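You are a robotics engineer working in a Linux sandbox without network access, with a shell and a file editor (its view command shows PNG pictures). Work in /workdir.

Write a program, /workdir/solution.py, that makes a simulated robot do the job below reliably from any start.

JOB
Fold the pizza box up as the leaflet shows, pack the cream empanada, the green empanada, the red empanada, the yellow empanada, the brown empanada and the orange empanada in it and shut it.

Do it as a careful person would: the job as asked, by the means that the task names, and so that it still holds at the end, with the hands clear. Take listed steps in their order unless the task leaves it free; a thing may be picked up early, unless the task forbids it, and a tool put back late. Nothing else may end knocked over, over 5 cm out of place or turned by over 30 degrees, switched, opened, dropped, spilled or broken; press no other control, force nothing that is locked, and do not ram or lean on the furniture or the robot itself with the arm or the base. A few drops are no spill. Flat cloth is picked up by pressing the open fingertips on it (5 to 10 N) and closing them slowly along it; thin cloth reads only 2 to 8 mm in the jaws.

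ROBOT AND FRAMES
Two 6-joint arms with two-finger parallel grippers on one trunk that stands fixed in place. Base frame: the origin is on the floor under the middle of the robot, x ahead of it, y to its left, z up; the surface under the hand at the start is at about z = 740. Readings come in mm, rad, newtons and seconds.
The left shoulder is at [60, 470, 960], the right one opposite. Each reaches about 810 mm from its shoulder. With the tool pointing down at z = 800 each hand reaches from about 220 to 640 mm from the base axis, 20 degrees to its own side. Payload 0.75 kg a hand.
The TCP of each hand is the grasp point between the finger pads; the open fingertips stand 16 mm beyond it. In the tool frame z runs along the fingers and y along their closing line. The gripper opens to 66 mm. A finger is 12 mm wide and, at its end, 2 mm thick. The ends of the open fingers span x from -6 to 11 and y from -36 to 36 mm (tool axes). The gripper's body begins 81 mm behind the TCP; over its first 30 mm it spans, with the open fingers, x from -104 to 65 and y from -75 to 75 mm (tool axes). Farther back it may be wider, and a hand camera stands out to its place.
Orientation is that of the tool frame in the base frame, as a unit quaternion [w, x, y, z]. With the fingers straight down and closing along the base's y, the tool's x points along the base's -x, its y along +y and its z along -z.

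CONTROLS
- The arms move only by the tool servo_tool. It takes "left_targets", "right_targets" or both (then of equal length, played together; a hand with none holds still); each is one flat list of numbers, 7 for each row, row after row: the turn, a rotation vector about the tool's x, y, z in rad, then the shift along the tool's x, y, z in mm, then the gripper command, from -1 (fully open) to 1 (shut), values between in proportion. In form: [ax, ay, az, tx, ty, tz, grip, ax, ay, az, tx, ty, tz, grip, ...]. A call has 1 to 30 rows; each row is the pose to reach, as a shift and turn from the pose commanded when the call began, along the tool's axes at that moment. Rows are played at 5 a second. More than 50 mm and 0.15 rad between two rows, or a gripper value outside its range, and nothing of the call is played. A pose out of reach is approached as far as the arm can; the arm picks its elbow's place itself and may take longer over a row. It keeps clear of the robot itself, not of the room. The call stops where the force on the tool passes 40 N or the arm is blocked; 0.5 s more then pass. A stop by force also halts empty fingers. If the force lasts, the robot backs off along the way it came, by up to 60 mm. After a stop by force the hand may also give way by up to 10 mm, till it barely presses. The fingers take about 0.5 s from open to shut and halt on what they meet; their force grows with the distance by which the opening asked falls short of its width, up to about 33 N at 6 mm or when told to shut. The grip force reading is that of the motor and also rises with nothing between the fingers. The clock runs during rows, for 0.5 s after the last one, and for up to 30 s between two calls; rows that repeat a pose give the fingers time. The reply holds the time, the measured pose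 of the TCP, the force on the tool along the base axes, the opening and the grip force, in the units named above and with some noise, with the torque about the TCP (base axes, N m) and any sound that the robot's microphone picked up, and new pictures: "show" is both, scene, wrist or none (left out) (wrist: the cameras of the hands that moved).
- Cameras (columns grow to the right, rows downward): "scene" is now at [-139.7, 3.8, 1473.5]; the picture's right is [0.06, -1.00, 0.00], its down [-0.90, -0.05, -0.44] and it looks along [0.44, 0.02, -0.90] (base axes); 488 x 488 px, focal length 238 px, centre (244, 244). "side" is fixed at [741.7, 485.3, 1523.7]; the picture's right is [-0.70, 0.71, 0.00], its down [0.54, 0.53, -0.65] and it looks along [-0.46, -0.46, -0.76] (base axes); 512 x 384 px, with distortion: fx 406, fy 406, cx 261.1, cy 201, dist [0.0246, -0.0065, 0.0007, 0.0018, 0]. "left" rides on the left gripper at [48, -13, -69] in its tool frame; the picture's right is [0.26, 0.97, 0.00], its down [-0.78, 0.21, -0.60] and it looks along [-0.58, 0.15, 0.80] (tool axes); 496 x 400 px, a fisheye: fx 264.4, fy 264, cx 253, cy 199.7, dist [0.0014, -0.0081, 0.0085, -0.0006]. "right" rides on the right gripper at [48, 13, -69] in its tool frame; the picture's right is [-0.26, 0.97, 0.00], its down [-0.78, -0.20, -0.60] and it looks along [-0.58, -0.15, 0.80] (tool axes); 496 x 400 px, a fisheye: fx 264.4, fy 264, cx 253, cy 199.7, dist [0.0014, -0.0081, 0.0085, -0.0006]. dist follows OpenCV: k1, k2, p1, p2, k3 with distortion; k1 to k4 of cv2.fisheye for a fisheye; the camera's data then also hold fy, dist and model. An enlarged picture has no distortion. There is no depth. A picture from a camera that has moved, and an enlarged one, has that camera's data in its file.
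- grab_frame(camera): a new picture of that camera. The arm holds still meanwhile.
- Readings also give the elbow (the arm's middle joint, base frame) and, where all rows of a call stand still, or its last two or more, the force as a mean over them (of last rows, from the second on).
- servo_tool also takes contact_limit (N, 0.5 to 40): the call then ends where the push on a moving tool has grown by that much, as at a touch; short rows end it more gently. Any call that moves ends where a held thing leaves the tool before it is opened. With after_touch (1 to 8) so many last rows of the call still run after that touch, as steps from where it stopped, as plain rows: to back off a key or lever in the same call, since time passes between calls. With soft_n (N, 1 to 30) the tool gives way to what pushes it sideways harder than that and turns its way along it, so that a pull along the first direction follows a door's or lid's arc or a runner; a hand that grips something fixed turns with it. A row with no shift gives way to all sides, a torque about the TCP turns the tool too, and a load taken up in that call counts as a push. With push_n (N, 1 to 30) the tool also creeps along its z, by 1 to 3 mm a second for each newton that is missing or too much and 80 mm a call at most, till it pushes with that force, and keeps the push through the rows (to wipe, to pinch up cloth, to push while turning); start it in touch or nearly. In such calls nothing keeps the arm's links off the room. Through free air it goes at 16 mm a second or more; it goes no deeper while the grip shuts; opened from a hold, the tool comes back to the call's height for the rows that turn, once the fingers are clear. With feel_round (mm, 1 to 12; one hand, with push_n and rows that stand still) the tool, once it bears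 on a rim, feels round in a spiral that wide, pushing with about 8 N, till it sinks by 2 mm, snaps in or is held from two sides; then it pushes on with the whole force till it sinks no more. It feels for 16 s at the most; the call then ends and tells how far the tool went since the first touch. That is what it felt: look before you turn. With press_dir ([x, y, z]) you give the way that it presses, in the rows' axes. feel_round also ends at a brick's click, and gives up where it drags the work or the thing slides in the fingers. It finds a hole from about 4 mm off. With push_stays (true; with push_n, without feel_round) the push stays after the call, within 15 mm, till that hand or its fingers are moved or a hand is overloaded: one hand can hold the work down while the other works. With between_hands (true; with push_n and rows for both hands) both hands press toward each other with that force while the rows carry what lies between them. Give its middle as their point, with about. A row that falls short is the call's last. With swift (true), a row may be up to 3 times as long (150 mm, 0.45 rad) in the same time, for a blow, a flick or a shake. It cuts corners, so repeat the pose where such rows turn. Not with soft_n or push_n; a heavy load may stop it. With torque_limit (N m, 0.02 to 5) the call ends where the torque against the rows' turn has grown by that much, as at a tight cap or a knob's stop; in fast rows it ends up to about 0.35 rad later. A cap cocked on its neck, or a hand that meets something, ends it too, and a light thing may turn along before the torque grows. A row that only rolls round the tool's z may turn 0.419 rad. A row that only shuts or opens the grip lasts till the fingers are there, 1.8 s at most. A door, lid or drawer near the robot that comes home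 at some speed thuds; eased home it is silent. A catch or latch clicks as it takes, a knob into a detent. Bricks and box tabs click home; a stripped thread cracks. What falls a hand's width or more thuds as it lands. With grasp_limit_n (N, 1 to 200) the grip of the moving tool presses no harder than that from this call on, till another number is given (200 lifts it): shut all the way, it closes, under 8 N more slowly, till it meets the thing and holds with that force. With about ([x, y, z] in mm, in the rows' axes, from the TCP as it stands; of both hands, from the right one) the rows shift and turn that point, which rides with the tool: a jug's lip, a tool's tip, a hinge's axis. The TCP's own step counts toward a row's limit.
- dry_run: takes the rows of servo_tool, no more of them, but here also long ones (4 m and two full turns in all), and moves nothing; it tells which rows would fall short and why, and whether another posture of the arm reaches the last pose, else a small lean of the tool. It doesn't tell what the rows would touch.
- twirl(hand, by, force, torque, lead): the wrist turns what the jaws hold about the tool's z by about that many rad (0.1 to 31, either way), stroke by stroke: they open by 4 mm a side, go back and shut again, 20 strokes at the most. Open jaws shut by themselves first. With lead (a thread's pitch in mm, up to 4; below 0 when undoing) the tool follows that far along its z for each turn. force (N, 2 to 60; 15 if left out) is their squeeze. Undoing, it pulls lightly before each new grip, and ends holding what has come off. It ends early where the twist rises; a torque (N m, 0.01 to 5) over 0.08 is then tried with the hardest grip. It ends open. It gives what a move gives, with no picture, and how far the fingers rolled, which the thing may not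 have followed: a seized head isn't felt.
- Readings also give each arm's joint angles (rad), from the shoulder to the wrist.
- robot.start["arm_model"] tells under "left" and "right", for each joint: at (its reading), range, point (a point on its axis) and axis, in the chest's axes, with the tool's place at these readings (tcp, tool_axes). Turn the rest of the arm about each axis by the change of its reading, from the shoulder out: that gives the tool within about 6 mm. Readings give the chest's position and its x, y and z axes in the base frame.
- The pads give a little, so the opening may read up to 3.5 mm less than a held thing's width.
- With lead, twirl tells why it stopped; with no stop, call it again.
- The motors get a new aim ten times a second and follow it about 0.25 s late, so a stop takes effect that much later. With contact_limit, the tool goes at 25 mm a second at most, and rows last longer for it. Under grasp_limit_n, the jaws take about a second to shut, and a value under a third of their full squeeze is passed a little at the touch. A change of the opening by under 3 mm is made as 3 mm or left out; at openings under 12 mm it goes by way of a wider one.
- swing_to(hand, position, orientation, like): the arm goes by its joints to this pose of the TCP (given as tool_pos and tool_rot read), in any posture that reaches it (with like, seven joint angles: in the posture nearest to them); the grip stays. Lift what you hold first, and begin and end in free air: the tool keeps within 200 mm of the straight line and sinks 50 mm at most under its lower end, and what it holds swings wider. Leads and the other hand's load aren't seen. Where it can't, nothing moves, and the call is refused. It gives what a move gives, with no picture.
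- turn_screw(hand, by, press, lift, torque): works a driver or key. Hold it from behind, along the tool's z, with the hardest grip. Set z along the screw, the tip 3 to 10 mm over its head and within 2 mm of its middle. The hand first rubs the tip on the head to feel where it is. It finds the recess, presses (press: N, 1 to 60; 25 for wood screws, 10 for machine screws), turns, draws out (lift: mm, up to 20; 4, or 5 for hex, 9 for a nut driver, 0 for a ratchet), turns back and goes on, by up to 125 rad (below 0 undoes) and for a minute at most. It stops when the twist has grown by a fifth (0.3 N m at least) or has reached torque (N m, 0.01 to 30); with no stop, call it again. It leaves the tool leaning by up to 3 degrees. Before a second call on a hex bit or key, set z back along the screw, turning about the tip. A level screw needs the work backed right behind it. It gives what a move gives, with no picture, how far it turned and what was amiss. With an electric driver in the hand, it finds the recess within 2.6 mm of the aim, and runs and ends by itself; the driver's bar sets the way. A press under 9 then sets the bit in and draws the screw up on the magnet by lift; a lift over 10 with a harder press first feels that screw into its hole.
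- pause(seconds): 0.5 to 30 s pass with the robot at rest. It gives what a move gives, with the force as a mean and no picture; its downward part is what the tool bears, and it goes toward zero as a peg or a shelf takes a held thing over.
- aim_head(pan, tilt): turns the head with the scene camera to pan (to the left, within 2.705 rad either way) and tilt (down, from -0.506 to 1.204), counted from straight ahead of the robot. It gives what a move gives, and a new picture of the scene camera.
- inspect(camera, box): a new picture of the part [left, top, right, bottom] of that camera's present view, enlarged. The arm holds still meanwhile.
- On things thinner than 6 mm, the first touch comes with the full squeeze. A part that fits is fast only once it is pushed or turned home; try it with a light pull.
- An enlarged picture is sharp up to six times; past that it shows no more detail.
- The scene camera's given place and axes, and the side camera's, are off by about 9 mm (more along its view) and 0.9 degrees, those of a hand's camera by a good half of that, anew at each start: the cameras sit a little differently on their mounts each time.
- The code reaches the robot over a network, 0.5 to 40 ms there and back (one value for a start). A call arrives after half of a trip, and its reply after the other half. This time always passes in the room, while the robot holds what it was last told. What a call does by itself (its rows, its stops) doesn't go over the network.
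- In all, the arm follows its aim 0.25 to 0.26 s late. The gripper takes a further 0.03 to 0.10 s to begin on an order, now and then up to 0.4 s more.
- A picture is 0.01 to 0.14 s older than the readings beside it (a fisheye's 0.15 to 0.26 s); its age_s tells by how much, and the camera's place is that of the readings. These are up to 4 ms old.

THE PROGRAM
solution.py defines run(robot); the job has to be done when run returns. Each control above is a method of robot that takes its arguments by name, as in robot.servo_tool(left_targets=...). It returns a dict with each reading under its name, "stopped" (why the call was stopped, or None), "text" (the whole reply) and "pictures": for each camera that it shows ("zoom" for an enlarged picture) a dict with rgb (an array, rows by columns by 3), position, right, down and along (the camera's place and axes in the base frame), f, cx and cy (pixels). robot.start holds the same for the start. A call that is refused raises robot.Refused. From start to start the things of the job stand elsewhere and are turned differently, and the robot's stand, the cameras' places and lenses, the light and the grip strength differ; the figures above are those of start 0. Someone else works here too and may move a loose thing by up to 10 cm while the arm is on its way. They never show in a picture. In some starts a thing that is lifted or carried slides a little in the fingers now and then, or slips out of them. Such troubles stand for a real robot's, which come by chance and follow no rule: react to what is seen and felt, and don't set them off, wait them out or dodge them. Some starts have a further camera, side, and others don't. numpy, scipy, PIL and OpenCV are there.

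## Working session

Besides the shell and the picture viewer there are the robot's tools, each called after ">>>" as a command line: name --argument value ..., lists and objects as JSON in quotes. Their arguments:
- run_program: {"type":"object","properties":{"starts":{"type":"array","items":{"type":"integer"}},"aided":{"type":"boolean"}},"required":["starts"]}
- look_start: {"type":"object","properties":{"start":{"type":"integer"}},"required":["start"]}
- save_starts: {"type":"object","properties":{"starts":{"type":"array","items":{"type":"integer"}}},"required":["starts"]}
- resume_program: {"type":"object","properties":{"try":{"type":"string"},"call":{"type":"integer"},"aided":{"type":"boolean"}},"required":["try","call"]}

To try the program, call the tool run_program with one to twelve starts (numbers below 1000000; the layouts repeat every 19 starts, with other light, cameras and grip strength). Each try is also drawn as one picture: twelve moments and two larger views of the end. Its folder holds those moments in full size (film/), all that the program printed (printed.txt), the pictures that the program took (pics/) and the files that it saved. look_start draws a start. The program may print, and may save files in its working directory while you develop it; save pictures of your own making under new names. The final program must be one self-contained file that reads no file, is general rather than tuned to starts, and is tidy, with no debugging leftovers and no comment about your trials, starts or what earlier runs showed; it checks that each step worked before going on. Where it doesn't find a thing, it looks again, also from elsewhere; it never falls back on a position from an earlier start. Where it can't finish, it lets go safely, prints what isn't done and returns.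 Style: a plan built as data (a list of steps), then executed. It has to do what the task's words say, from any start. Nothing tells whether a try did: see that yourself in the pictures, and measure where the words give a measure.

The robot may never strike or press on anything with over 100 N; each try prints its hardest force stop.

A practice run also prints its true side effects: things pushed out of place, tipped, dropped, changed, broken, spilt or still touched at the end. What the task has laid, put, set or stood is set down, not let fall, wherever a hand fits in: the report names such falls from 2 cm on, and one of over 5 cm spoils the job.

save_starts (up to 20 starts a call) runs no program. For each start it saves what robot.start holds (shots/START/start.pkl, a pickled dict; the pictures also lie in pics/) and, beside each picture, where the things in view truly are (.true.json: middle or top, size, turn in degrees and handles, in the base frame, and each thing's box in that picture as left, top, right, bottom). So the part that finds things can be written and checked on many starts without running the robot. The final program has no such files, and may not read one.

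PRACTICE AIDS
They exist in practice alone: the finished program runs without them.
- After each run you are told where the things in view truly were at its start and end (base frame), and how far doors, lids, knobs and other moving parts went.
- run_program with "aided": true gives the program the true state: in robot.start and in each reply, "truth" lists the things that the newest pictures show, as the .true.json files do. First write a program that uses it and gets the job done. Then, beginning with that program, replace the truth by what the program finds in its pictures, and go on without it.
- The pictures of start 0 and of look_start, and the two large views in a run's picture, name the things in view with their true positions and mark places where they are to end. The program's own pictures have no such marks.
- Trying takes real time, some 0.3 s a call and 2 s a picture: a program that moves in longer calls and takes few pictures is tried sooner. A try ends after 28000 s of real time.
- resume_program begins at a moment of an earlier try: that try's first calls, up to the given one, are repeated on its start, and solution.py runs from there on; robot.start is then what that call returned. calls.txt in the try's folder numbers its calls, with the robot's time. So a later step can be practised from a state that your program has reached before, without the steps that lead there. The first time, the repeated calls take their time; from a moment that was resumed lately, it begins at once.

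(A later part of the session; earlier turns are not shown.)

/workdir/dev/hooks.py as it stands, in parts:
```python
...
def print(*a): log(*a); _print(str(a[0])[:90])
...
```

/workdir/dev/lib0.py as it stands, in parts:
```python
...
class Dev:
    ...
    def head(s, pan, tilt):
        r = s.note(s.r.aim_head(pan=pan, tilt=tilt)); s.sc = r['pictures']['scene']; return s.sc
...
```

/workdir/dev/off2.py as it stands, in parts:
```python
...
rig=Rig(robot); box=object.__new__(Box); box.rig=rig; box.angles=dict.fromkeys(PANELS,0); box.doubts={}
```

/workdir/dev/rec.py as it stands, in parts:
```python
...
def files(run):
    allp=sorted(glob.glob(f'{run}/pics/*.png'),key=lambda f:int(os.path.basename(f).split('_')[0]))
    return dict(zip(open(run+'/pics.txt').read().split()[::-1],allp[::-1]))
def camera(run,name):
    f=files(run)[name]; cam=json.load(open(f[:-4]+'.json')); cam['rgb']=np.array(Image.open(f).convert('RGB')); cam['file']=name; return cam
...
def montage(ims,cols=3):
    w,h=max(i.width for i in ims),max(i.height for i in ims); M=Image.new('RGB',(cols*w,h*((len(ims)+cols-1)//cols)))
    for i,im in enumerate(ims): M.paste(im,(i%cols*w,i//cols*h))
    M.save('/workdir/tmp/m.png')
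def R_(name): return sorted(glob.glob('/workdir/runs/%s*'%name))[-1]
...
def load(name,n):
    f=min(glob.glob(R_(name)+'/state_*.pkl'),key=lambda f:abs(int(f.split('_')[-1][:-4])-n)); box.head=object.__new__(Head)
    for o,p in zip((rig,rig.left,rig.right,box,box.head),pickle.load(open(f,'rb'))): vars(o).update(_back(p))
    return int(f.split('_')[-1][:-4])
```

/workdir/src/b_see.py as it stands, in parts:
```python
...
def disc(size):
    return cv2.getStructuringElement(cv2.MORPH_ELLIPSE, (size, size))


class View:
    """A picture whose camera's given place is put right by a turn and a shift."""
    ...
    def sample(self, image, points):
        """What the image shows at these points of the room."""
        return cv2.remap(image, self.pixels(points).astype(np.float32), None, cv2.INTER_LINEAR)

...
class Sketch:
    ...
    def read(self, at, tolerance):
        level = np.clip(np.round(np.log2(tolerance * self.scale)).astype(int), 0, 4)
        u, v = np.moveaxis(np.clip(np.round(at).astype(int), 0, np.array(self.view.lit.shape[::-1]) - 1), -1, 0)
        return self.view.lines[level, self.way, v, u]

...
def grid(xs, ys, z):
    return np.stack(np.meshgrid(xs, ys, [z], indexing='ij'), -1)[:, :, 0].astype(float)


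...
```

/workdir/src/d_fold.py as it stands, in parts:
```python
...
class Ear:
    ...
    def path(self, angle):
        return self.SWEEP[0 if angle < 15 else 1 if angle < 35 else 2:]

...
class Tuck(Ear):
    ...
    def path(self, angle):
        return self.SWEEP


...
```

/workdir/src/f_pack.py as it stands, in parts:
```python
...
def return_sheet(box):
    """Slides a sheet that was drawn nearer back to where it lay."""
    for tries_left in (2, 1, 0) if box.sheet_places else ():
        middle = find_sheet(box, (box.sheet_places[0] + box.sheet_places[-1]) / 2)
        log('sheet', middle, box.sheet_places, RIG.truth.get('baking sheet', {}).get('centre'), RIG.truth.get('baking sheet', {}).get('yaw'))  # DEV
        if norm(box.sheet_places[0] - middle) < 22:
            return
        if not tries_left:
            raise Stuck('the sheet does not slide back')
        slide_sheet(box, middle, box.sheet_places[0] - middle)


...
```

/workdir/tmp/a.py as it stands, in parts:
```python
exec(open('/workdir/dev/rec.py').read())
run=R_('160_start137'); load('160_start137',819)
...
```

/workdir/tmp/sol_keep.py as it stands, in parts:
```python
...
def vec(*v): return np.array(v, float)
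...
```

```bash
cd /workdir; cat dev/off2.py; cat src/b_see.py; grep -n "sheet" runs/160_start150/log.txt runs/155_start131/log.txt runs/153_start112/log.txt | grep -v STEP | cut -c1-220; grep -l " sheet \[" runs/1[456]*/log.txt
```

```text
import glob,pickle,types
exec(''.join(open(f).read() for f in sorted(glob.glob('/workdir/src/[a-y]_*.py'))))
np.set_printoptions(precision=1, suppress=True, linewidth=220)
def log(*a): print(*a)
robot=types.SimpleNamespace(start=pickle.load(open('/workdir/shots/0/start.pkl','rb')))
rig=Rig(robot); box=object.__new__(Box); box.rig=rig; box.angles=dict.fromkeys(PANELS,0); box.doubts={}

# ---------------------------------------------------------------- the blank: origin on its floor, y toward the front wall

# name: parent, a point of the crease, the way out from the crease, outline
PANELS = {
    'floor': (None, None, None, [(-101.4, -106.6), (101.4, -106.6), (101.4, 106.6), (-101.4, 106.6)]),
    'front': ('floor', (0, 106.6), 90, [(102, 106.6), (102, 154.7), (-102, 154.7), (-102, 106.6)]),
    'top': ('front', (0, 154.7), 90, [(99, 154.7), (99, 161.4), (-99, 161.4), (-99, 154.7)]),
    'inner': ('top', (0, 161.4), 90, [(99, 161.4), (96.5, 207.3), (-96.5, 207.3), (-99, 161.4)]),
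    'back': ('floor', (0, -106.6), -90, [(102, -106.6), (102, -155), (-102, -155), (-102, -106.6)]),
    'lid': ('back', (0, -155), -90, [(97, -155), (97, -358), (-97, -358), (-97, -155)]),
    'flap': ('lid', (0, -358), -90, [(92.5, -358), (81, -398), (-81, -398), (-92.5, -358)]),
}
for _side, _e in (('far', 1), ('near', -1)):
    for _name, _parent, _point, _way, _outline in (
            ('side', 'floor', (101.4, 0), 90 - 90 * _e, [(101.4, 103.1), (149, 103.1), (149, -103.1), (101.4, -103.1)]),
            ('front ear', _side + ' side', (0, 103.1), 90, [(105, 103.1), (105, 163), (138, 163), (148, 142), (148, 103.1)]),
            ('back ear', _side + ' side', (0, -103.1), -90, [(105, -103.1), (105, -158), (138, -158), (148, -139), (148, -103.1)]),
            ('wing', 'lid', (97, 0), 90 - 90 * _e, [(97, -161), (114, -171), (137, -204), (137, -337), (97, -351)])):
        PANELS[f'{_side} {_name}'] = (_parent, (_point[0] * _e, _point[1]), _way, [(x * _e, y) for x, y in _outline])


def panel_frames(angles):
    """The turn and shift that take each panel from the flat blank to its folded place."""
    frames = {'floor': (np.eye(3), np.zeros(3))}
    for name, (parent, point, way, _) in PANELS.items():
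        if parent:
            (R, t), Q, p = frames[parent], turn(rz(way) @ -Y, angles.get(name, 0)), vec(*point, -CARD / 2)
            frames[name] = (R @ Q, R @ (p - Q @ p) + t)
    return frames


def lineage(name):
    return [name] + lineage(PANELS[name][0]) if name else []


def blank_pieces():
    """The creases, cut edges and slots in short pieces: the panel of each, the one across it, its middle and its run."""
    lines = [('floor', 'floor', (37.5 * e, 100), (74.5 * e, 100)) for e in (1, -1)]
    for name, (parent, _, _, outline) in PANELS.items():
        if parent:
            lines.append((parent, name, outline[-1], outline[0]))
            for a, b in zip(outline, outline[1:]):
                middle = (vec(*a) + b) / 2
                if not any(p == name and abs((middle - q) @ rz(way)[:2, 0]) < .1 for p, q, way, _ in PANELS.values()):
                    lines.append((name, name, a, b))
    pieces = []
    for owner, other, a, b in lines:
        a, b = vec(*a, -CARD / 2), vec(*b, -CARD / 2)
        n = int(round(norm(b - a) / 12))
        pieces += [(owner, other, a + (b - a) * (i + .5) / n, (b - a) / n) for i in range(n)]
    return (np.array(column) for column in zip(*pieces))


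OWNERS, OTHERS, MIDDLES, RUNS = blank_pieces()


def folded_pieces(frames):
    R, t = (np.array([frames[name][k] for name in OWNERS]) for k in (0, 1))
    return np.einsum('nij,nj->ni', R, MIDDLES) + t, np.einsum('nij,nj->ni', R, RUNS)


def hidden(points, eye, frames):
    """Which of the pieces lie behind another panel."""
    result = np.zeros(len(points), bool)
    for name, (R, t) in frames.items():
        a, e = ((p - t) @ R + Z * CARD / 2 for p in (points, eye))
        k = a[:, 2] / (a[:, 2] - e[2] + 1e-9)
        outline = np.array(PANELS[name][3])
        run, to = np.roll(outline, -1, 0) - outline, (a + (e - a) * k[:, None])[:, None, :2] - outline
        side = run[:, 0] * to[..., 1] - run[:, 1] * to[..., 0]
        result |= (k * norm(e - a) > 2) & (k < 1) & ((side > 0).all(1) | (side < 0).all(1)) & (OWNERS != name) & (OTHERS != name)
    return result


# ---------------------------------------------------------------- pictures

WAYS = 16


def blurred(image, width):
    return cv2.GaussianBlur(image, (0, 0), width)


def disc(size):
    return cv2.getStructuringElement(cv2.MORPH_ELLIPSE, (size, size))


class View:
    """A picture whose camera's given place is put right by a turn and a shift."""

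    def __init__(self, picture, shift=np.zeros(3), Q=np.eye(3)):
        self.camera, self.rgb = picture, np.ascontiguousarray(picture['rgb'])
        self.R = Q @ Rotation.from_matrix(np.array([picture[k] for k in ('right', 'down', 'along')]).T).as_matrix()
        self.p = Q @ picture['position'] + shift
        self.log = np.log(self.rgb.astype(np.float32) + 16)

    def pixels(self, points):
        camera = self.camera
        x, y, z = np.moveaxis((points - self.p) @ self.R, -1, 0)
        if camera.get('model') == 'fisheye':
            r = np.hypot(x, y) + 1e-9
            t = np.arctan2(r, z)
            k = t * np.polyval([*camera['dist'][::-1], 1], np.minimum(t * t, 2)) / r
        else:
            k = 1 / np.maximum(z, 1)
        return np.stack([camera['cx'] + camera['f'] * x * k, camera['cy'] + camera.get('fy', camera['f']) * y * k], -1) - .5

    def sample(self, image, points):
        """What the image shows at these points of the room."""
        return cv2.remap(image, self.pixels(points).astype(np.float32), None, cv2.INTER_LINEAR)

    def lit(self):
        """Where the picture is not covered by the black robot."""
        light = blurred(self.rgb.max(2), 1)
        return cv2.morphologyEx((light > .42 * np.percentile(light, 70)).astype(np.float32), cv2.MORPH_CLOSE, disc(9))

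    def tones(self):
        """How much lighter, redder and yellower than the table each pixel is."""
        tones = self.log @ np.array([(1 / 3, 1 / 3, 1 / 3), (1, -1, 0), (.5, .5, -1)], np.float32).T
        return tones - np.median(tones[(tones[..., 2] > np.percentile(tones[..., 2], 90) / 2) & (self.lit > 0)], 0)

    def lines(self):
        """How much each pixel looks like an edge or a crease: by tolerance (1, 2, 4, 8 and 16 pixels) and direction."""
        grey, tint = self.log.mean(2), self.log[..., 0] - self.log[..., 2]
        steps = [np.gradient(blurred(image, width) - blurred(image, 3.5)) for image, width in ((grey * 3.5, .9), (tint * 4, 1.3))]
        dips = [[np.gradient(g) for g in np.gradient(blurred(grey, width) * width ** 2 * gain)] for width, gain in ((1.1, 7), (2.6, 3))]
        responses, (v, u) = [], np.mgrid[-12:13, -12:13]
        for way in np.arange(WAYS) * 180 / WAYS:
            s, c = cosd(way), -sind(way)
            kernel = np.exp(-(u * s - v * c) ** 2 / 60 - (u * c + v * s) ** 2 / .5)
            across = [s * dv + c * du for dv, du in steps] + [s * s * h[0][0] + 2 * s * c * h[0][1] + c * c * h[1][1] for h in dips]
            a, b, fine, wide = (cv2.filter2D(image.astype(np.float32), -1, kernel / kernel.sum()) for image in across)
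            responses.append(np.maximum(np.abs(a) + np.abs(b), np.maximum(fine, wide)) ** 2)
        maps = [np.array(responses) / (blurred(cv2.dilate(np.max(responses, 0), disc(9)), 2) + .045 ** 2)]
        for size in (3, 3, 5, 9, 17):
            maps.append([blurred(cv2.dilate(np.minimum(image, 1), disc(size)), size / 5) for image in maps[-1]])
        return np.maximum(np.array(maps[1:]), .3 * (1 - self.lit))


def mount_error(view, pose):
    """How far the hand camera sits from its given place (tool axes), from the outline of the fingertips."""
    corners = np.array([(14.8, 9.5, -4), (10.5, .3, 15.6), (.3, 0, 16), (-3.5, 0, -4)]) + Y * pose.w / 2
    edges = np.array([np.linspace(a, b, 8)[1:-1] for a, b in zip(corners, corners[1:])])
    edges = pose.p + np.concatenate([edges, edges * (1, -1, 1)]) @ pose.R.T
    at = view.pixels(edges)
    out = (at[:, -1] - at[:, 0])[:, ::-1] * (1, -1)
    within = np.repeat(view.pixels(pose.p + np.array([(6, e * (pose.w / 2 + 1), 6) for e in (1, -1)]) @ pose.R.T), 3, 0)
    out *= (np.sign(((at.mean(1) - within) * out).sum(1)) / norm(out))[:, None]
    best = np.zeros(3)
    for span, count, blur in ((20, 33, 2), (2.5, 21, .8)):
        grey = cv2.GaussianBlur(view.rgb.mean(2).astype(np.float32), (0, 0), blur)
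        shifts = best + np.stack(np.meshgrid(*[np.linspace(-span, span, count)] * 3), -1).reshape(-1, 3)
        at = view.pixels(edges - (shifts @ pose.R.T)[:, None, None])
        inside, outside = (map_coordinates(grey, np.moveaxis(at + e * blur * out[:, None], -1, 0)[::-1], order=1) for e in (-1, 1))
        scores = np.sqrt(np.maximum(outside - inside, 0) / np.percentile(grey, 65)).mean(2)
        best, worst_edge = shifts[scores.mean(1).argmax()], scores[scores.mean(1).argmax()].min()
    return best, worst_edge


class Sketch:
    """The lines of the blank that one camera would see, were the blank at c with the axes B."""

    def __init__(self, view, c, B, angles, without=()):
        frames, eye = panel_frames(angles), (view.p - c) @ B
        middle, run = folded_pieces(frames)
        at, ahead = (view.pixels(c + p @ B.T) for p in (middle, middle + run))
        wanted = np.isin(OWNERS, [name for name in PANELS if not set(lineage(name)) & set(without)])
        self.seen = wanted & ~hidden(middle, eye, frames) & ((at > 4) & (at < vec(*view.lit.shape[::-1]) - 5)).all(1)
        self.view, self.c, self.B, self.angles, self.middle = view, c, B, angles, middle[self.seen]
        self.points, at, along = c + self.middle @ B.T, at[self.seen], (ahead - at)[self.seen]
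        self.way = np.round(bearing(along.T) / 180 * WAYS).astype(int) % WAYS
        self.normal = along[:, ::-1] * (-1, 1) / norm(along)[:, None]
        self.scale = np.maximum(view.camera['f'] / norm(self.middle - eye), .7)
        to = at[:, None] - at
        alike = (np.abs(self.normal @ self.normal.T) > .95) * np.exp(-((to * self.normal).sum(2) / self.scale / 4) ** 2)
        crowd = (alike * np.maximum(1 - np.abs((to * along).sum(2)) / norm(along) ** 2, 0)).sum(0)
        self.weight = np.minimum(norm(along) / self.scale / 12, 1) / crowd

    def read(self, at, tolerance):
        level = np.clip(np.round(np.log2(tolerance * self.scale)).astype(int), 0, 4)
        u, v = np.moveaxis(np.clip(np.round(at).astype(int), 0, np.array(self.view.lit.shape[::-1]) - 1), -1, 0)
        return self.view.lines[level, self.way, v, u]

    def merit(self):
        return self.weight @ (self.read(self.view.pixels(self.points), 1.2) - .33)

    def match(self):
        weight = self.weight * self.view.sample(self.view.lit, self.points[None])[0]
        return weight @ self.read(self.view.pixels(self.points), 1.2) / (weight.sum() + 3)

    def align(self, pivot, loose, sigma, spent, tries, tolerances):
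        """Draws the most promising of the tried changes to the picture's lines; returns the one that ends best."""
        bends = np.array([(folded_pieces(panel_frames({**self.angles, name: self.angles.get(name, 0) + 1}))[0][self.seen]
                           - self.middle) @ self.B.T for name in loose]).reshape(len(loose), *self.points.shape)

        def pixels(changes):
            Q = Rotation.from_rotvec(changes[:, 3:6], degrees=True).as_matrix()
            return self.view.pixels((self.points - pivot + np.tensordot(changes[:, 6:], bends, 1)) @ Q.transpose(0, 2, 1)
                                    + pivot + changes[:, None, :3])

        def merit(changes, tolerance):
            return self.read(pixels(changes), tolerance) @ self.weight - .4 * (((changes + spent) / sigma) ** 2).sum(1)
        J = ((pixels(np.eye(len(sigma))) - self.view.pixels(self.points)) * self.normal).sum(2) / self.scale
        tries = tries[np.argsort(-np.concatenate([merit(part, tolerances[0]) for part in np.array_split(tries, 8)]))[:40]]
        for tolerance in np.repeat(tolerances, 3):
            at = pixels(tries)
            low, middle, high = (self.read(at + self.normal * (e * tolerance * self.scale)[:, None], tolerance) ** 2 for e in (-1.3, 0, 1.3))
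            weight = self.weight * (low + middle + high) / (low + middle + high + .3) / (tolerance ** 2 + 2)
            H = (J * weight[:, None]) @ J.T + np.diag(sigma ** -2.)
            pull = (weight * 1.6 * tolerance * (high - low) / (low + middle + high + .01)) @ J.T - (tries + spent) / sigma ** 2
            tries = tries + np.linalg.solve(H, pull[..., None])[..., 0]
        return tries[merit(tries, tolerances[-1]).argmax()]


def fit_blank(view, c, B, angles, pivot, spread, loose, without, count):
    """Moves and folds the model till it matches the picture.

    spread is the doubt in the pose (three shifts, three turns about the pivot), loose that in single creases."""
    sigma = vec(*spread, *loose.values())
    spent, tries = 0 * sigma, np.random.default_rng(0).normal(size=(count, len(sigma))) * sigma
    for tolerances in ((10, 5, 2.5, 1.2)[int(spread[0] < 8):], (2.5, 1.2)):
        change = Sketch(view, c, B, angles, without).align(pivot, loose, sigma, spent, tries, tolerances)
        spent, tries, Q = spent + change, tries[:16] / np.maximum(sigma, 4), expr(np.radians(change[3:6]))
        c, B = pivot + Q @ (c - pivot) + change[:3], Q @ B
        angles = {**angles, **{name: angles.get(name, 0) + more for name, more in zip(loose, change[6:])}}
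    return Sketch(view, c, B, angles, without)


def grid(xs, ys, z):
    return np.stack(np.meshgrid(xs, ys, [z], indexing='ij'), -1)[:, :, 0].astype(float)


COLOURS = {'cream': (.21, -.09, -.09), 'green': (-.2, -.25, .21), 'red': (-.33, .57, .05),
           'yellow': (.02, -.06, .43), 'brown': (-.36, .19, .19), 'orange': (-.2, .25, .56)}


def half_moon(points, way):
    """How deep these points, counted from an empanada's middle, lie within its outline."""
    u, v, _ = np.moveaxis(points @ rz(way), -1, 0)
    return np.minimum(v + 20.5, 38.5 - np.hypot(u, v + 17))


def spot(view, colour, near, within, ways=range(0, 360, 5)):
    """The best half moon of this colour about a place: how well it fits, its middle and the way of its straight edge."""
    span = np.arange(-within - 48, within + 49, 2)
    places = grid(near[0] + span, near[1] + span, TABLE + 10)
    alike = np.exp(-(((view.sample(view.tones, places) - COLOURS[colour]) * (.35, 1, 1)) ** 2).sum(2) / .035).astype(np.float32)
    best = (-1, near, 0)
    for way in ways:
        depth = half_moon(grid(*[np.arange(-48, 49, 2)] * 2, 0), way)
        inside, ring = np.clip(depth, 0, 2), np.clip(4 - np.abs(depth + 4), 0, 2)
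        scores = cv2.matchTemplate(alike, (inside / inside.sum() - ring / ring.sum()).astype(np.float32), cv2.TM_CCORR)
        if scores.max() > best[0]:
            best = (scores.max(), places[24:, 24:][np.unravel_index(scores.argmax(), scores.shape)], way)
    return best


class Table:
    """A map of the bare table top."""

    CORNER, CELL, NEAR_STRIP, RIGHT_STRIP = vec(0, -1200), 5, 290, -620

    def __init__(self, view, known):
        places = grid(np.arange(0, 1000, self.CELL), np.arange(-1200, 700, self.CELL), TABLE)
        tones, on_card = view.sample(blurred(view.tones, .7) + 9, places), norm(places - known) < 90
        light, red, yellow = np.moveaxis(tones - np.median(tones[on_card], 0), -1, 0)
        wood = (light > -.3) & (np.abs(red - .3 * yellow + .04) < .1) & (np.abs(yellow) < .2)
        parts = cv2.connectedComponents(cv2.morphologyEx(cv2.medianBlur(wood.astype(np.uint8), 5), cv2.MORPH_OPEN, disc(21)))[1]
        bare = (cv2.dilate((parts == np.bincount(parts[on_card]).argmax()).astype(np.uint8), disc(5)) > 0) & (wood | (parts > 0))
        self.maps = [self.CELL * (distance_transform_edt(part) - distance_transform_edt(~part))
                     for part in (bare, bare | (places[..., 0] < self.NEAR_STRIP) | (places[..., 1] < self.RIGHT_STRIP))]

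    def room(self, points, overhang=False):
        """How far these points are from other things and from the table's edges, but for the near and the right one if they may overhang."""
        return map_coordinates(self.maps[overhang], np.moveaxis((points[..., :2] - self.CORNER) / self.CELL, -1, 0), order=1, mode='nearest')
runs/160_start150/log.txt:407:1105 TROUBLE the sheet is not to be seen
runs/160_start150/log.txt:411:1107 TROUBLE the sheet is not to be seen
runs/160_start150/log.txt:415:1109 TROUBLE the sheet is not to be seen
runs/160_start150/log.txt:419:1111 sheet [436.1 109.8 750. ] [array([521.6,  62.4, 750. ]), array([442.9, 115.6, 750. ])] [465.0, 142.0, 744.0] -128.0
runs/160_start150/log.txt:420:1125 TROUBLE the sheet is not to be seen
runs/160_start150/log.txt:421:1125 Stopped, because the sheet is not to be seen. Not done: slide the sheet back.
runs/155_start131/log.txt:461:1203 sheet [457.7 139.3 750. ] [array([526.3,  74.2, 750. ]), array([453., 123., 750.])] [470.0, 143.0, 744.0] -126.0
runs/155_start131/log.txt:462:1216 sheet [525.1  80.7 750. ] [array([526.3,  74.2, 750. ]), array([453., 123., 750.])] [538.0, 83.0, 744.0] -125.0
runs/153_start112/log.txt:59:1076 sheet [439.2 111.  750. ] [array([546.6,  90.8, 750. ]), array([468.4, 142.8, 750. ])] [463.0, 145.0, 744.0] -125.0
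runs/153_start112/log.txt:62:1091 sheet [566.6 134.1 750. ] [array([546.6,  90.8, 750. ]), array([468.4, 142.8, 750. ])] [573.0, 136.0, 744.0] -120.0
runs/153_start112/log.txt:65:1107 sheet [529.6  79.6 750. ] [array([546.6,  90.8, 750. ]), array([468.4, 142.8, 750. ])] [543.0, 86.0, 744.0] -121.0
runs/153_start112/log.txt
runs/155_start131/log.txt
runs/160_start150/log.txt
```

```bash
cd /workdir; sed -n 1,60p src/c_box.py; cat > tmp/fs.py <<'EOF'
exec(open('/workdir/dev/rec.py').read())
ims=[]
for run,ns,near in (('160_start150',(1105,1107,1109,1111,1125),vec(482,89,750)),('155_start131',(1203,1216),vec(490,98,750))):
    R=R_(run)
    for n in ns:
        load(run,n)
        names=[k for k in files(R) if k.endswith('scene') and int(k.split('_')[0])<=n]
        name=max(names,key=lambda k:int(k.split('_')[0]))
        view=View(camera(R,name),box.head.shift,box.head.Q)
        places=near+grid(*[np.arange(-240,241,4)]*2,0)
        g0=((view.sample(view.tones, places) @ (1, 0, 1) < -.58) & (places[..., 0] > 265)).astype(np.uint8)
        for last in (3,5):
            grey=g0
            for kind, size in ((cv2.MORPH_OPEN, 3), (cv2.MORPH_CLOSE, 7), (cv2.MORPH_OPEN, last)):
                grey = cv2.morphologyEx(grey, kind, disc(size))
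            out=[]
            for outline in cv2.findContours(grey, cv2.RETR_EXTERNAL, cv2.CHAIN_APPROX_SIMPLE)[0]:
                (column, row), size, _ = cv2.minAreaRect(outline * 4)
                if min(size)>80: out.append((places[0,0]+(row,column,0),np.round(size)))
            print(run,n,name,last,out)
        ims.append(Image.fromarray(np.hstack([view.sample(view.rgb,places),np.repeat(g0[...,None]*255,3,2),np.repeat(grey[...,None]*255,3,2)])).resize((726,242)))
montage(ims,2)
EOF
python3 tmp/fs.py
```

```text
# ---------------------------------------------------------------- the box as it is known

FRONT, MIDDLE, BACK = vec(0, 106.6, 0), vec(0, -90, 0), vec(0, -106.6, -CARD / 2)
SIDES = 'far side', 'near side'


class Head:
    """The scene camera, kept on the work."""

    def __init__(self, rig):
        self.rig, self.Q, self.shift = rig, np.eye(3), np.zeros(3)
        rig.call('aim_head', pan=-.3, tilt=.9)
        self.whole()

    def whole(self):
        self.picture = self.rig.call('grab_frame', camera='scene')['pictures']['scene']
        return View(self.picture, self.shift, self.Q)

    def zoom(self, place, radius):
        view = View(self.picture, self.shift, self.Q)
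        half = radius * self.picture['f'] / ((place - view.p) @ view.R[:, 2])
        at = np.clip(view.pixels(place), half, len(view.rgb) - half)
        reply = self.rig.call('inspect', camera='scene', box=[int(v) for v in (*at - half, *at + half)])
        return View(reply['pictures']['zoom'], self.shift, self.Q)

    def correct(self, sketch, site):
        """Puts the camera's place right, given where the blank that it saw truly lies."""
        Q = site.axes @ sketch.B.T
        self.Q, self.shift = Q @ self.Q, Q @ (self.shift - sketch.c) + site.origin


class Box:
    """Where the blank lies and how its creases stand. doubts holds the range of each crease that has to be measured anew."""

    def __init__(self, rig):
        self.rig, self.head, self.table = rig, Head(rig), None
        self.site, self.angles, self.doubts = Site(vec(400, -280, TABLE + CARD)), dict.fromkeys(PANELS, 0), {}
        self.empanadas, self.fallen, self.vacant, self.sheet_places = {}, set(), [], []

    def site_for(self, arm):
        return Site(self.site.origin + arm.error[:3], self.site.axes, expr(arm.error[3:]))

    def fit(self, view, c, B, pivot, spread, count, **guess):
        """Fits the model to a picture, leaving out the panels whose angle is neither known nor guessed."""
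        angles = {**self.angles, **guess}
        unknown = [name for name, (low, high) in self.doubts.items() if high - low > 24 and name not in guess]
        loose = {name: 2.5 for name, angle in angles.items() if angle > 5 and name not in unknown}
        return fit_blank(view, c, B, angles, pivot, spread, loose, unknown, count)

    def track(self, at=MIDDLE, radius=340, spread=(14, 14, .5, .2, .2, 3.5)):
        """Follows the box with the scene camera; returns the sketch that fits, if one does."""
        place = self.site.world(at)
        known = self.head.zoom(place, radius), self.site.origin, self.site.axes
        sketch = self.fit(*known, place, spread, 2400)
        if sketch.match() < .48 and self.doubts:
            sketch = self.fit(*known, place, spread, 2400, **self.best_angles(Sketch(*known, self.angles)))
        if sketch.match() < .48:
            return None
160_start150 1105 1105_scene 3 [(array([455.7, 134.4, 750. ]), array([209., 257.]))]
160_start150 1105 1105_scene 5 [(array([456.8, 135.9, 750. ]), array([205., 257.]))]
160_start150 1107 1107_scene 3 [(array([455.5, 134.4, 750. ]), array([209., 257.]))]
160_start150 1107 1107_scene 5 [(array([456.7, 135.9, 750. ]), array([205., 257.]))]
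160_start150 1109 1109_scene 3 [(array([455.5, 134.4, 750. ]), array([209., 257.]))]
160_start150 1109 1109_scene 5 [(array([456.7, 135.9, 750. ]), array([205., 257.]))]
160_start150 1111 1111_scene 3 [(array([455.7, 134.4, 750. ]), array([209., 257.]))]
160_start150 1111 1111_scene 5 [(array([456.8, 135.9, 750. ]), array([205., 257.]))]
160_start150 1125 1125_scene 3 [(array([544.6,  96.7, 750. ]), array([201., 258.]))]
160_start150 1125 1125_scene 5 [(array([544.6,  96.7, 750. ]), array([201., 258.]))]
155_start131 1203 1203_scene 3 [(array([457.8, 139.3, 750. ]), array([197., 255.]))]
155_start131 1203 1203_scene 5 [(array([457.7, 139.4, 750. ]), array([197., 255.]))]
155_start131 1216 1216_scene 3 [(array([525.3,  80.8, 750. ]), array([197., 255.]))]
155_start131 1216 1216_scene 5 [(array([525.3,  80.8, 750. ]), array([197., 255.]))]
```

View /workdir/tmp/m.png

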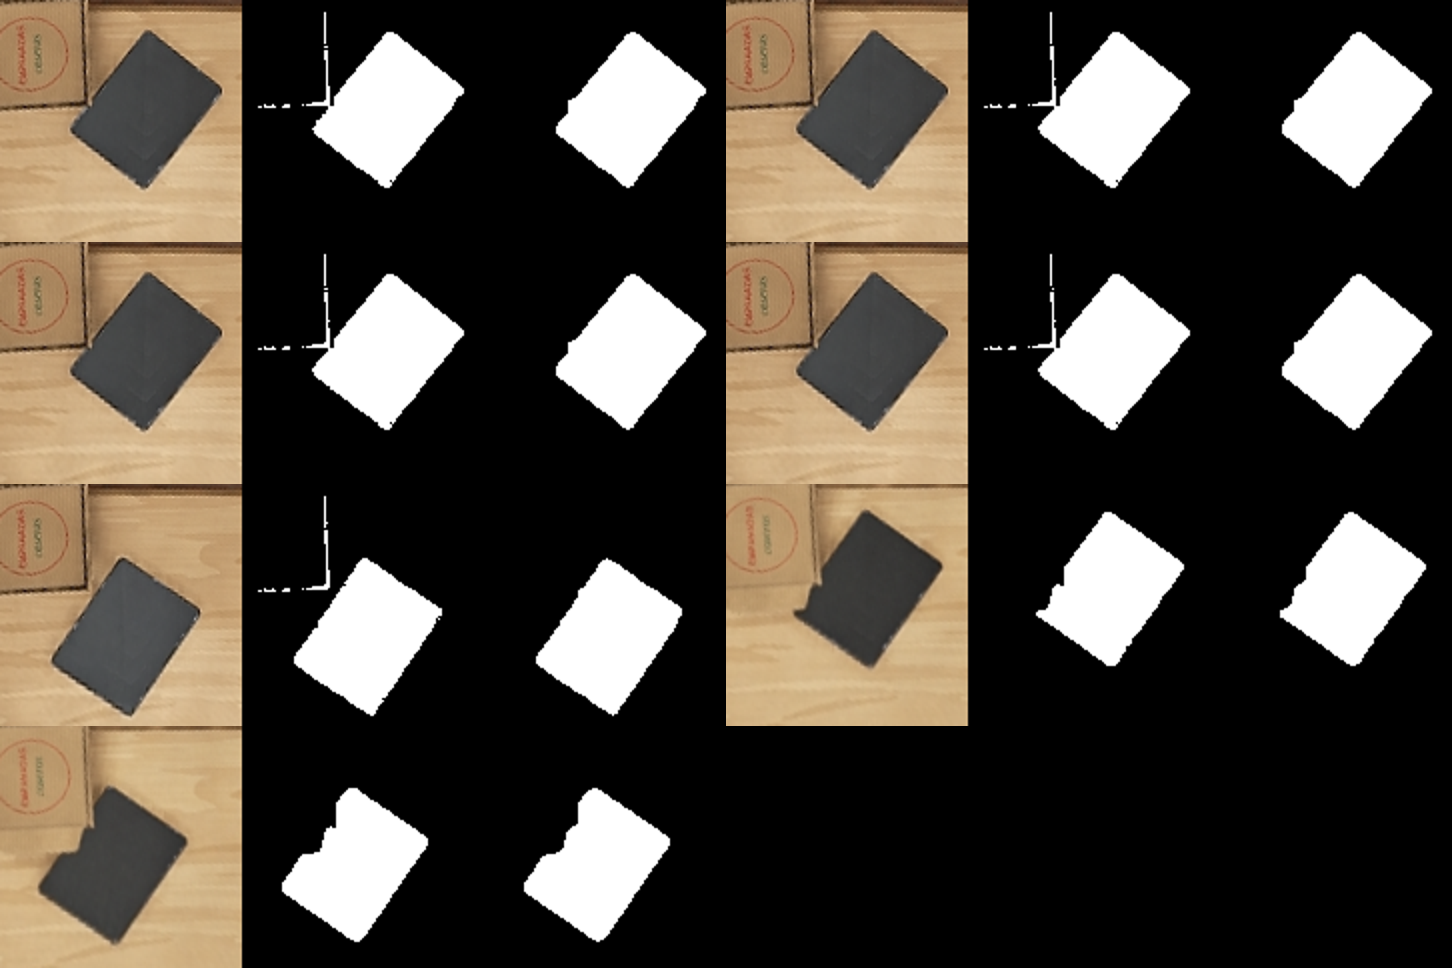

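```bash
cd /workdir; cat > tmp/fs2.py <<'EOF'
exec(open('/workdir/dev/rec.py').read())
ims=[]
for R in sorted(glob.glob('/workdir/runs/160_*')+glob.glob('/workdir/runs/155_*')):
    run=os.path.basename(R)
    load(run,40)
    names=sorted([k for k in files(R) if k.endswith('scene')],key=lambda k:int(k.split('_')[0]))
    sh=rig.truth.get('baking sheet')
    if not sh: print(run,'no sheet'); continue
    near=vec(*sh['centre'][:2],750)+vec(40,-40,0)
    for name in names[1:2]+[k for k in names if 700<int(k.split('_')[0])<1000][:1]:
        view=View(camera(R,name),box.head.shift,box.head.Q)
        places=near+grid(*[np.arange(-240,241,4)]*2,0)
        g0=((view.sample(view.tones, places) @ (1, 0, 1) < -.58) & (places[..., 0] > 265)).astype(np.uint8)
        grey=g0
        for kind, size in ((cv2.MORPH_OPEN, 3), (cv2.MORPH_CLOSE, 7), (cv2.MORPH_OPEN, 3)):
            grey = cv2.morphologyEx(grey, kind, disc(size))
        out=[]
        for outline in cv2.findContours(grey, cv2.RETR_EXTERNAL, cv2.CHAIN_APPROX_SIMPLE)[0]:
            (column, row), size, _ = cv2.minAreaRect(outline * 4)
            if min(size)>80: out.append((places[0,0]+(row,column,0)-vec(*sh['centre']),np.round(size)))
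        print(run,name,out)
        ims.append(Image.fromarray(np.hstack([view.sample(view.rgb,places),np.repeat(grey[...,None]*255,3,2)])))
montage(ims,5)
EOF
python3 tmp/fs2.py
```

```text
155_start100 002_scene [(array([96.9, 34.4,  6. ]), array([457., 279.]))]
155_start100 854_scene [(array([-8.3, -3.3,  6. ]), array([191., 251.]))]
155_start102 002_scene [(array([-3.4, -4.9,  6. ]), array([193., 255.]))]
155_start102 898_scene [(array([-4., -4.,  6.]), array([195., 255.]))]
155_start106 002_scene [(array([182., 118.,   6.]), array([164., 196.])), (array([ 170., -212.,    6.]), array([136., 220.])), (array([-12.6,  -2.7,   6. ]), array([194., 255.]))]
155_start106 907_scene [(array([-11.1,   1.2,   6. ]), array([194., 255.]))]
155_start107 002_scene [(array([86.3, 22.3,  6. ]), array([453., 296.]))]
155_start107 899_scene [(array([-10.3,   1.7,   6. ]), array([251., 188.]))]
155_start110 002_scene [(array([73.3, 70.5,  6. ]), array([385., 358.]))]
155_start111 002_scene [(array([ 216., -222.,    6.]), array([116., 128.])), (array([-10.8,  -1. ,   6. ]), array([193., 254.]))]
155_start111 879_scene [(array([-10.7,  -2.8,   6. ]), array([193., 255.]))]
155_start113 002_scene [(array([76.9, 26. ,  6. ]), array([486., 270.]))]
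155_start113 988_scene [(array([-13.3,   0.2,   6. ]), array([253., 196.]))]
155_start117 002_scene [(array([108.6,  30.7,   6. ]), array([435., 259.]))]
155_start117 821_scene [(array([-3.1, -8.2,  6. ]), array([195., 254.]))]
155_start122 002_scene [(array([206.,  80.,   6.]), array([240., 148.])), (array([-10.9,  -3.6,   6. ]), array([189., 255.]))]
155_start127 002_scene [(array([82., 30.,  6.]), array([396., 340.]))]
155_start128 002_scene [(array([-17.5,   0.2,   4. ]), array([189., 256.]))]
155_start131 no sheet
160_start133 002_scene [(array([ 214., -206.,    6.]), array([148., 132.])), (array([-10.9,  -8.6,   6. ]), array([192., 254.]))]
160_start133 844_scene [(array([-11.7,  -3.6,   6. ]), array([191., 254.]))]
160_start134 002_scene [(array([-8.2,  1.4,  6. ]), array([195., 254.]))]
160_start134 808_scene [(array([-8.6,  0.2,  6. ]), array([195., 254.]))]
160_start135 002_scene [(array([74.8, 21.8,  6. ]), array([461., 254.]))]
160_start135 997_scene [(array([-11.5,  -5.6,   6. ]), array([252., 198.]))]
160_start136 002_scene [(array([-6.9, -5. ,  6. ]), array([194., 253.]))]
160_start136 840_scene [(array([-6.9, -4.8,  6. ]), array([194., 254.]))]
160_start137 002_scene [(array([-4.5, -9.4,  6. ]), array([194., 250.]))]
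160_start137 820_scene [(array([-4.3, -9.2,  6. ]), array([194., 251.]))]
160_start139 no sheet
160_start142 002_scene [(array([-5. , -7.7,  6. ]), array([253., 195.]))]
160_start142 860_scene [(array([-4.8, -8.2,  6. ]), array([252., 196.]))]
160_start143 002_scene [(array([180., 126.,   6.]), array([148., 200.])), (array([-18.1,  -2. ,   6. ]), array([197., 254.]))]
160_start143 921_scene [(array([-20.2,  -0.5,   6. ]), array([194., 255.]))]
160_start146 002_scene [(array([80., 30.,  6.]), array([400., 340.]))]
160_start147 002_scene [(array([200.,  88.,   6.]), array([224., 160.])), (array([-22.5,  -0.5,   6. ]), array([195., 257.]))]
160_start147 978_scene [(array([-14.1,  -0.4,   6. ]), array([196., 257.]))]
160_start148 002_scene [(array([ 136., -204.,    6.]), array([152., 288.])), (array([-14.8,  -0.1,   6. ]), array([197., 256.]))]
160_start148 821_scene [(array([-13.1,   3.6,   6. ]), array([197., 256.]))]
160_start150 no sheet
```

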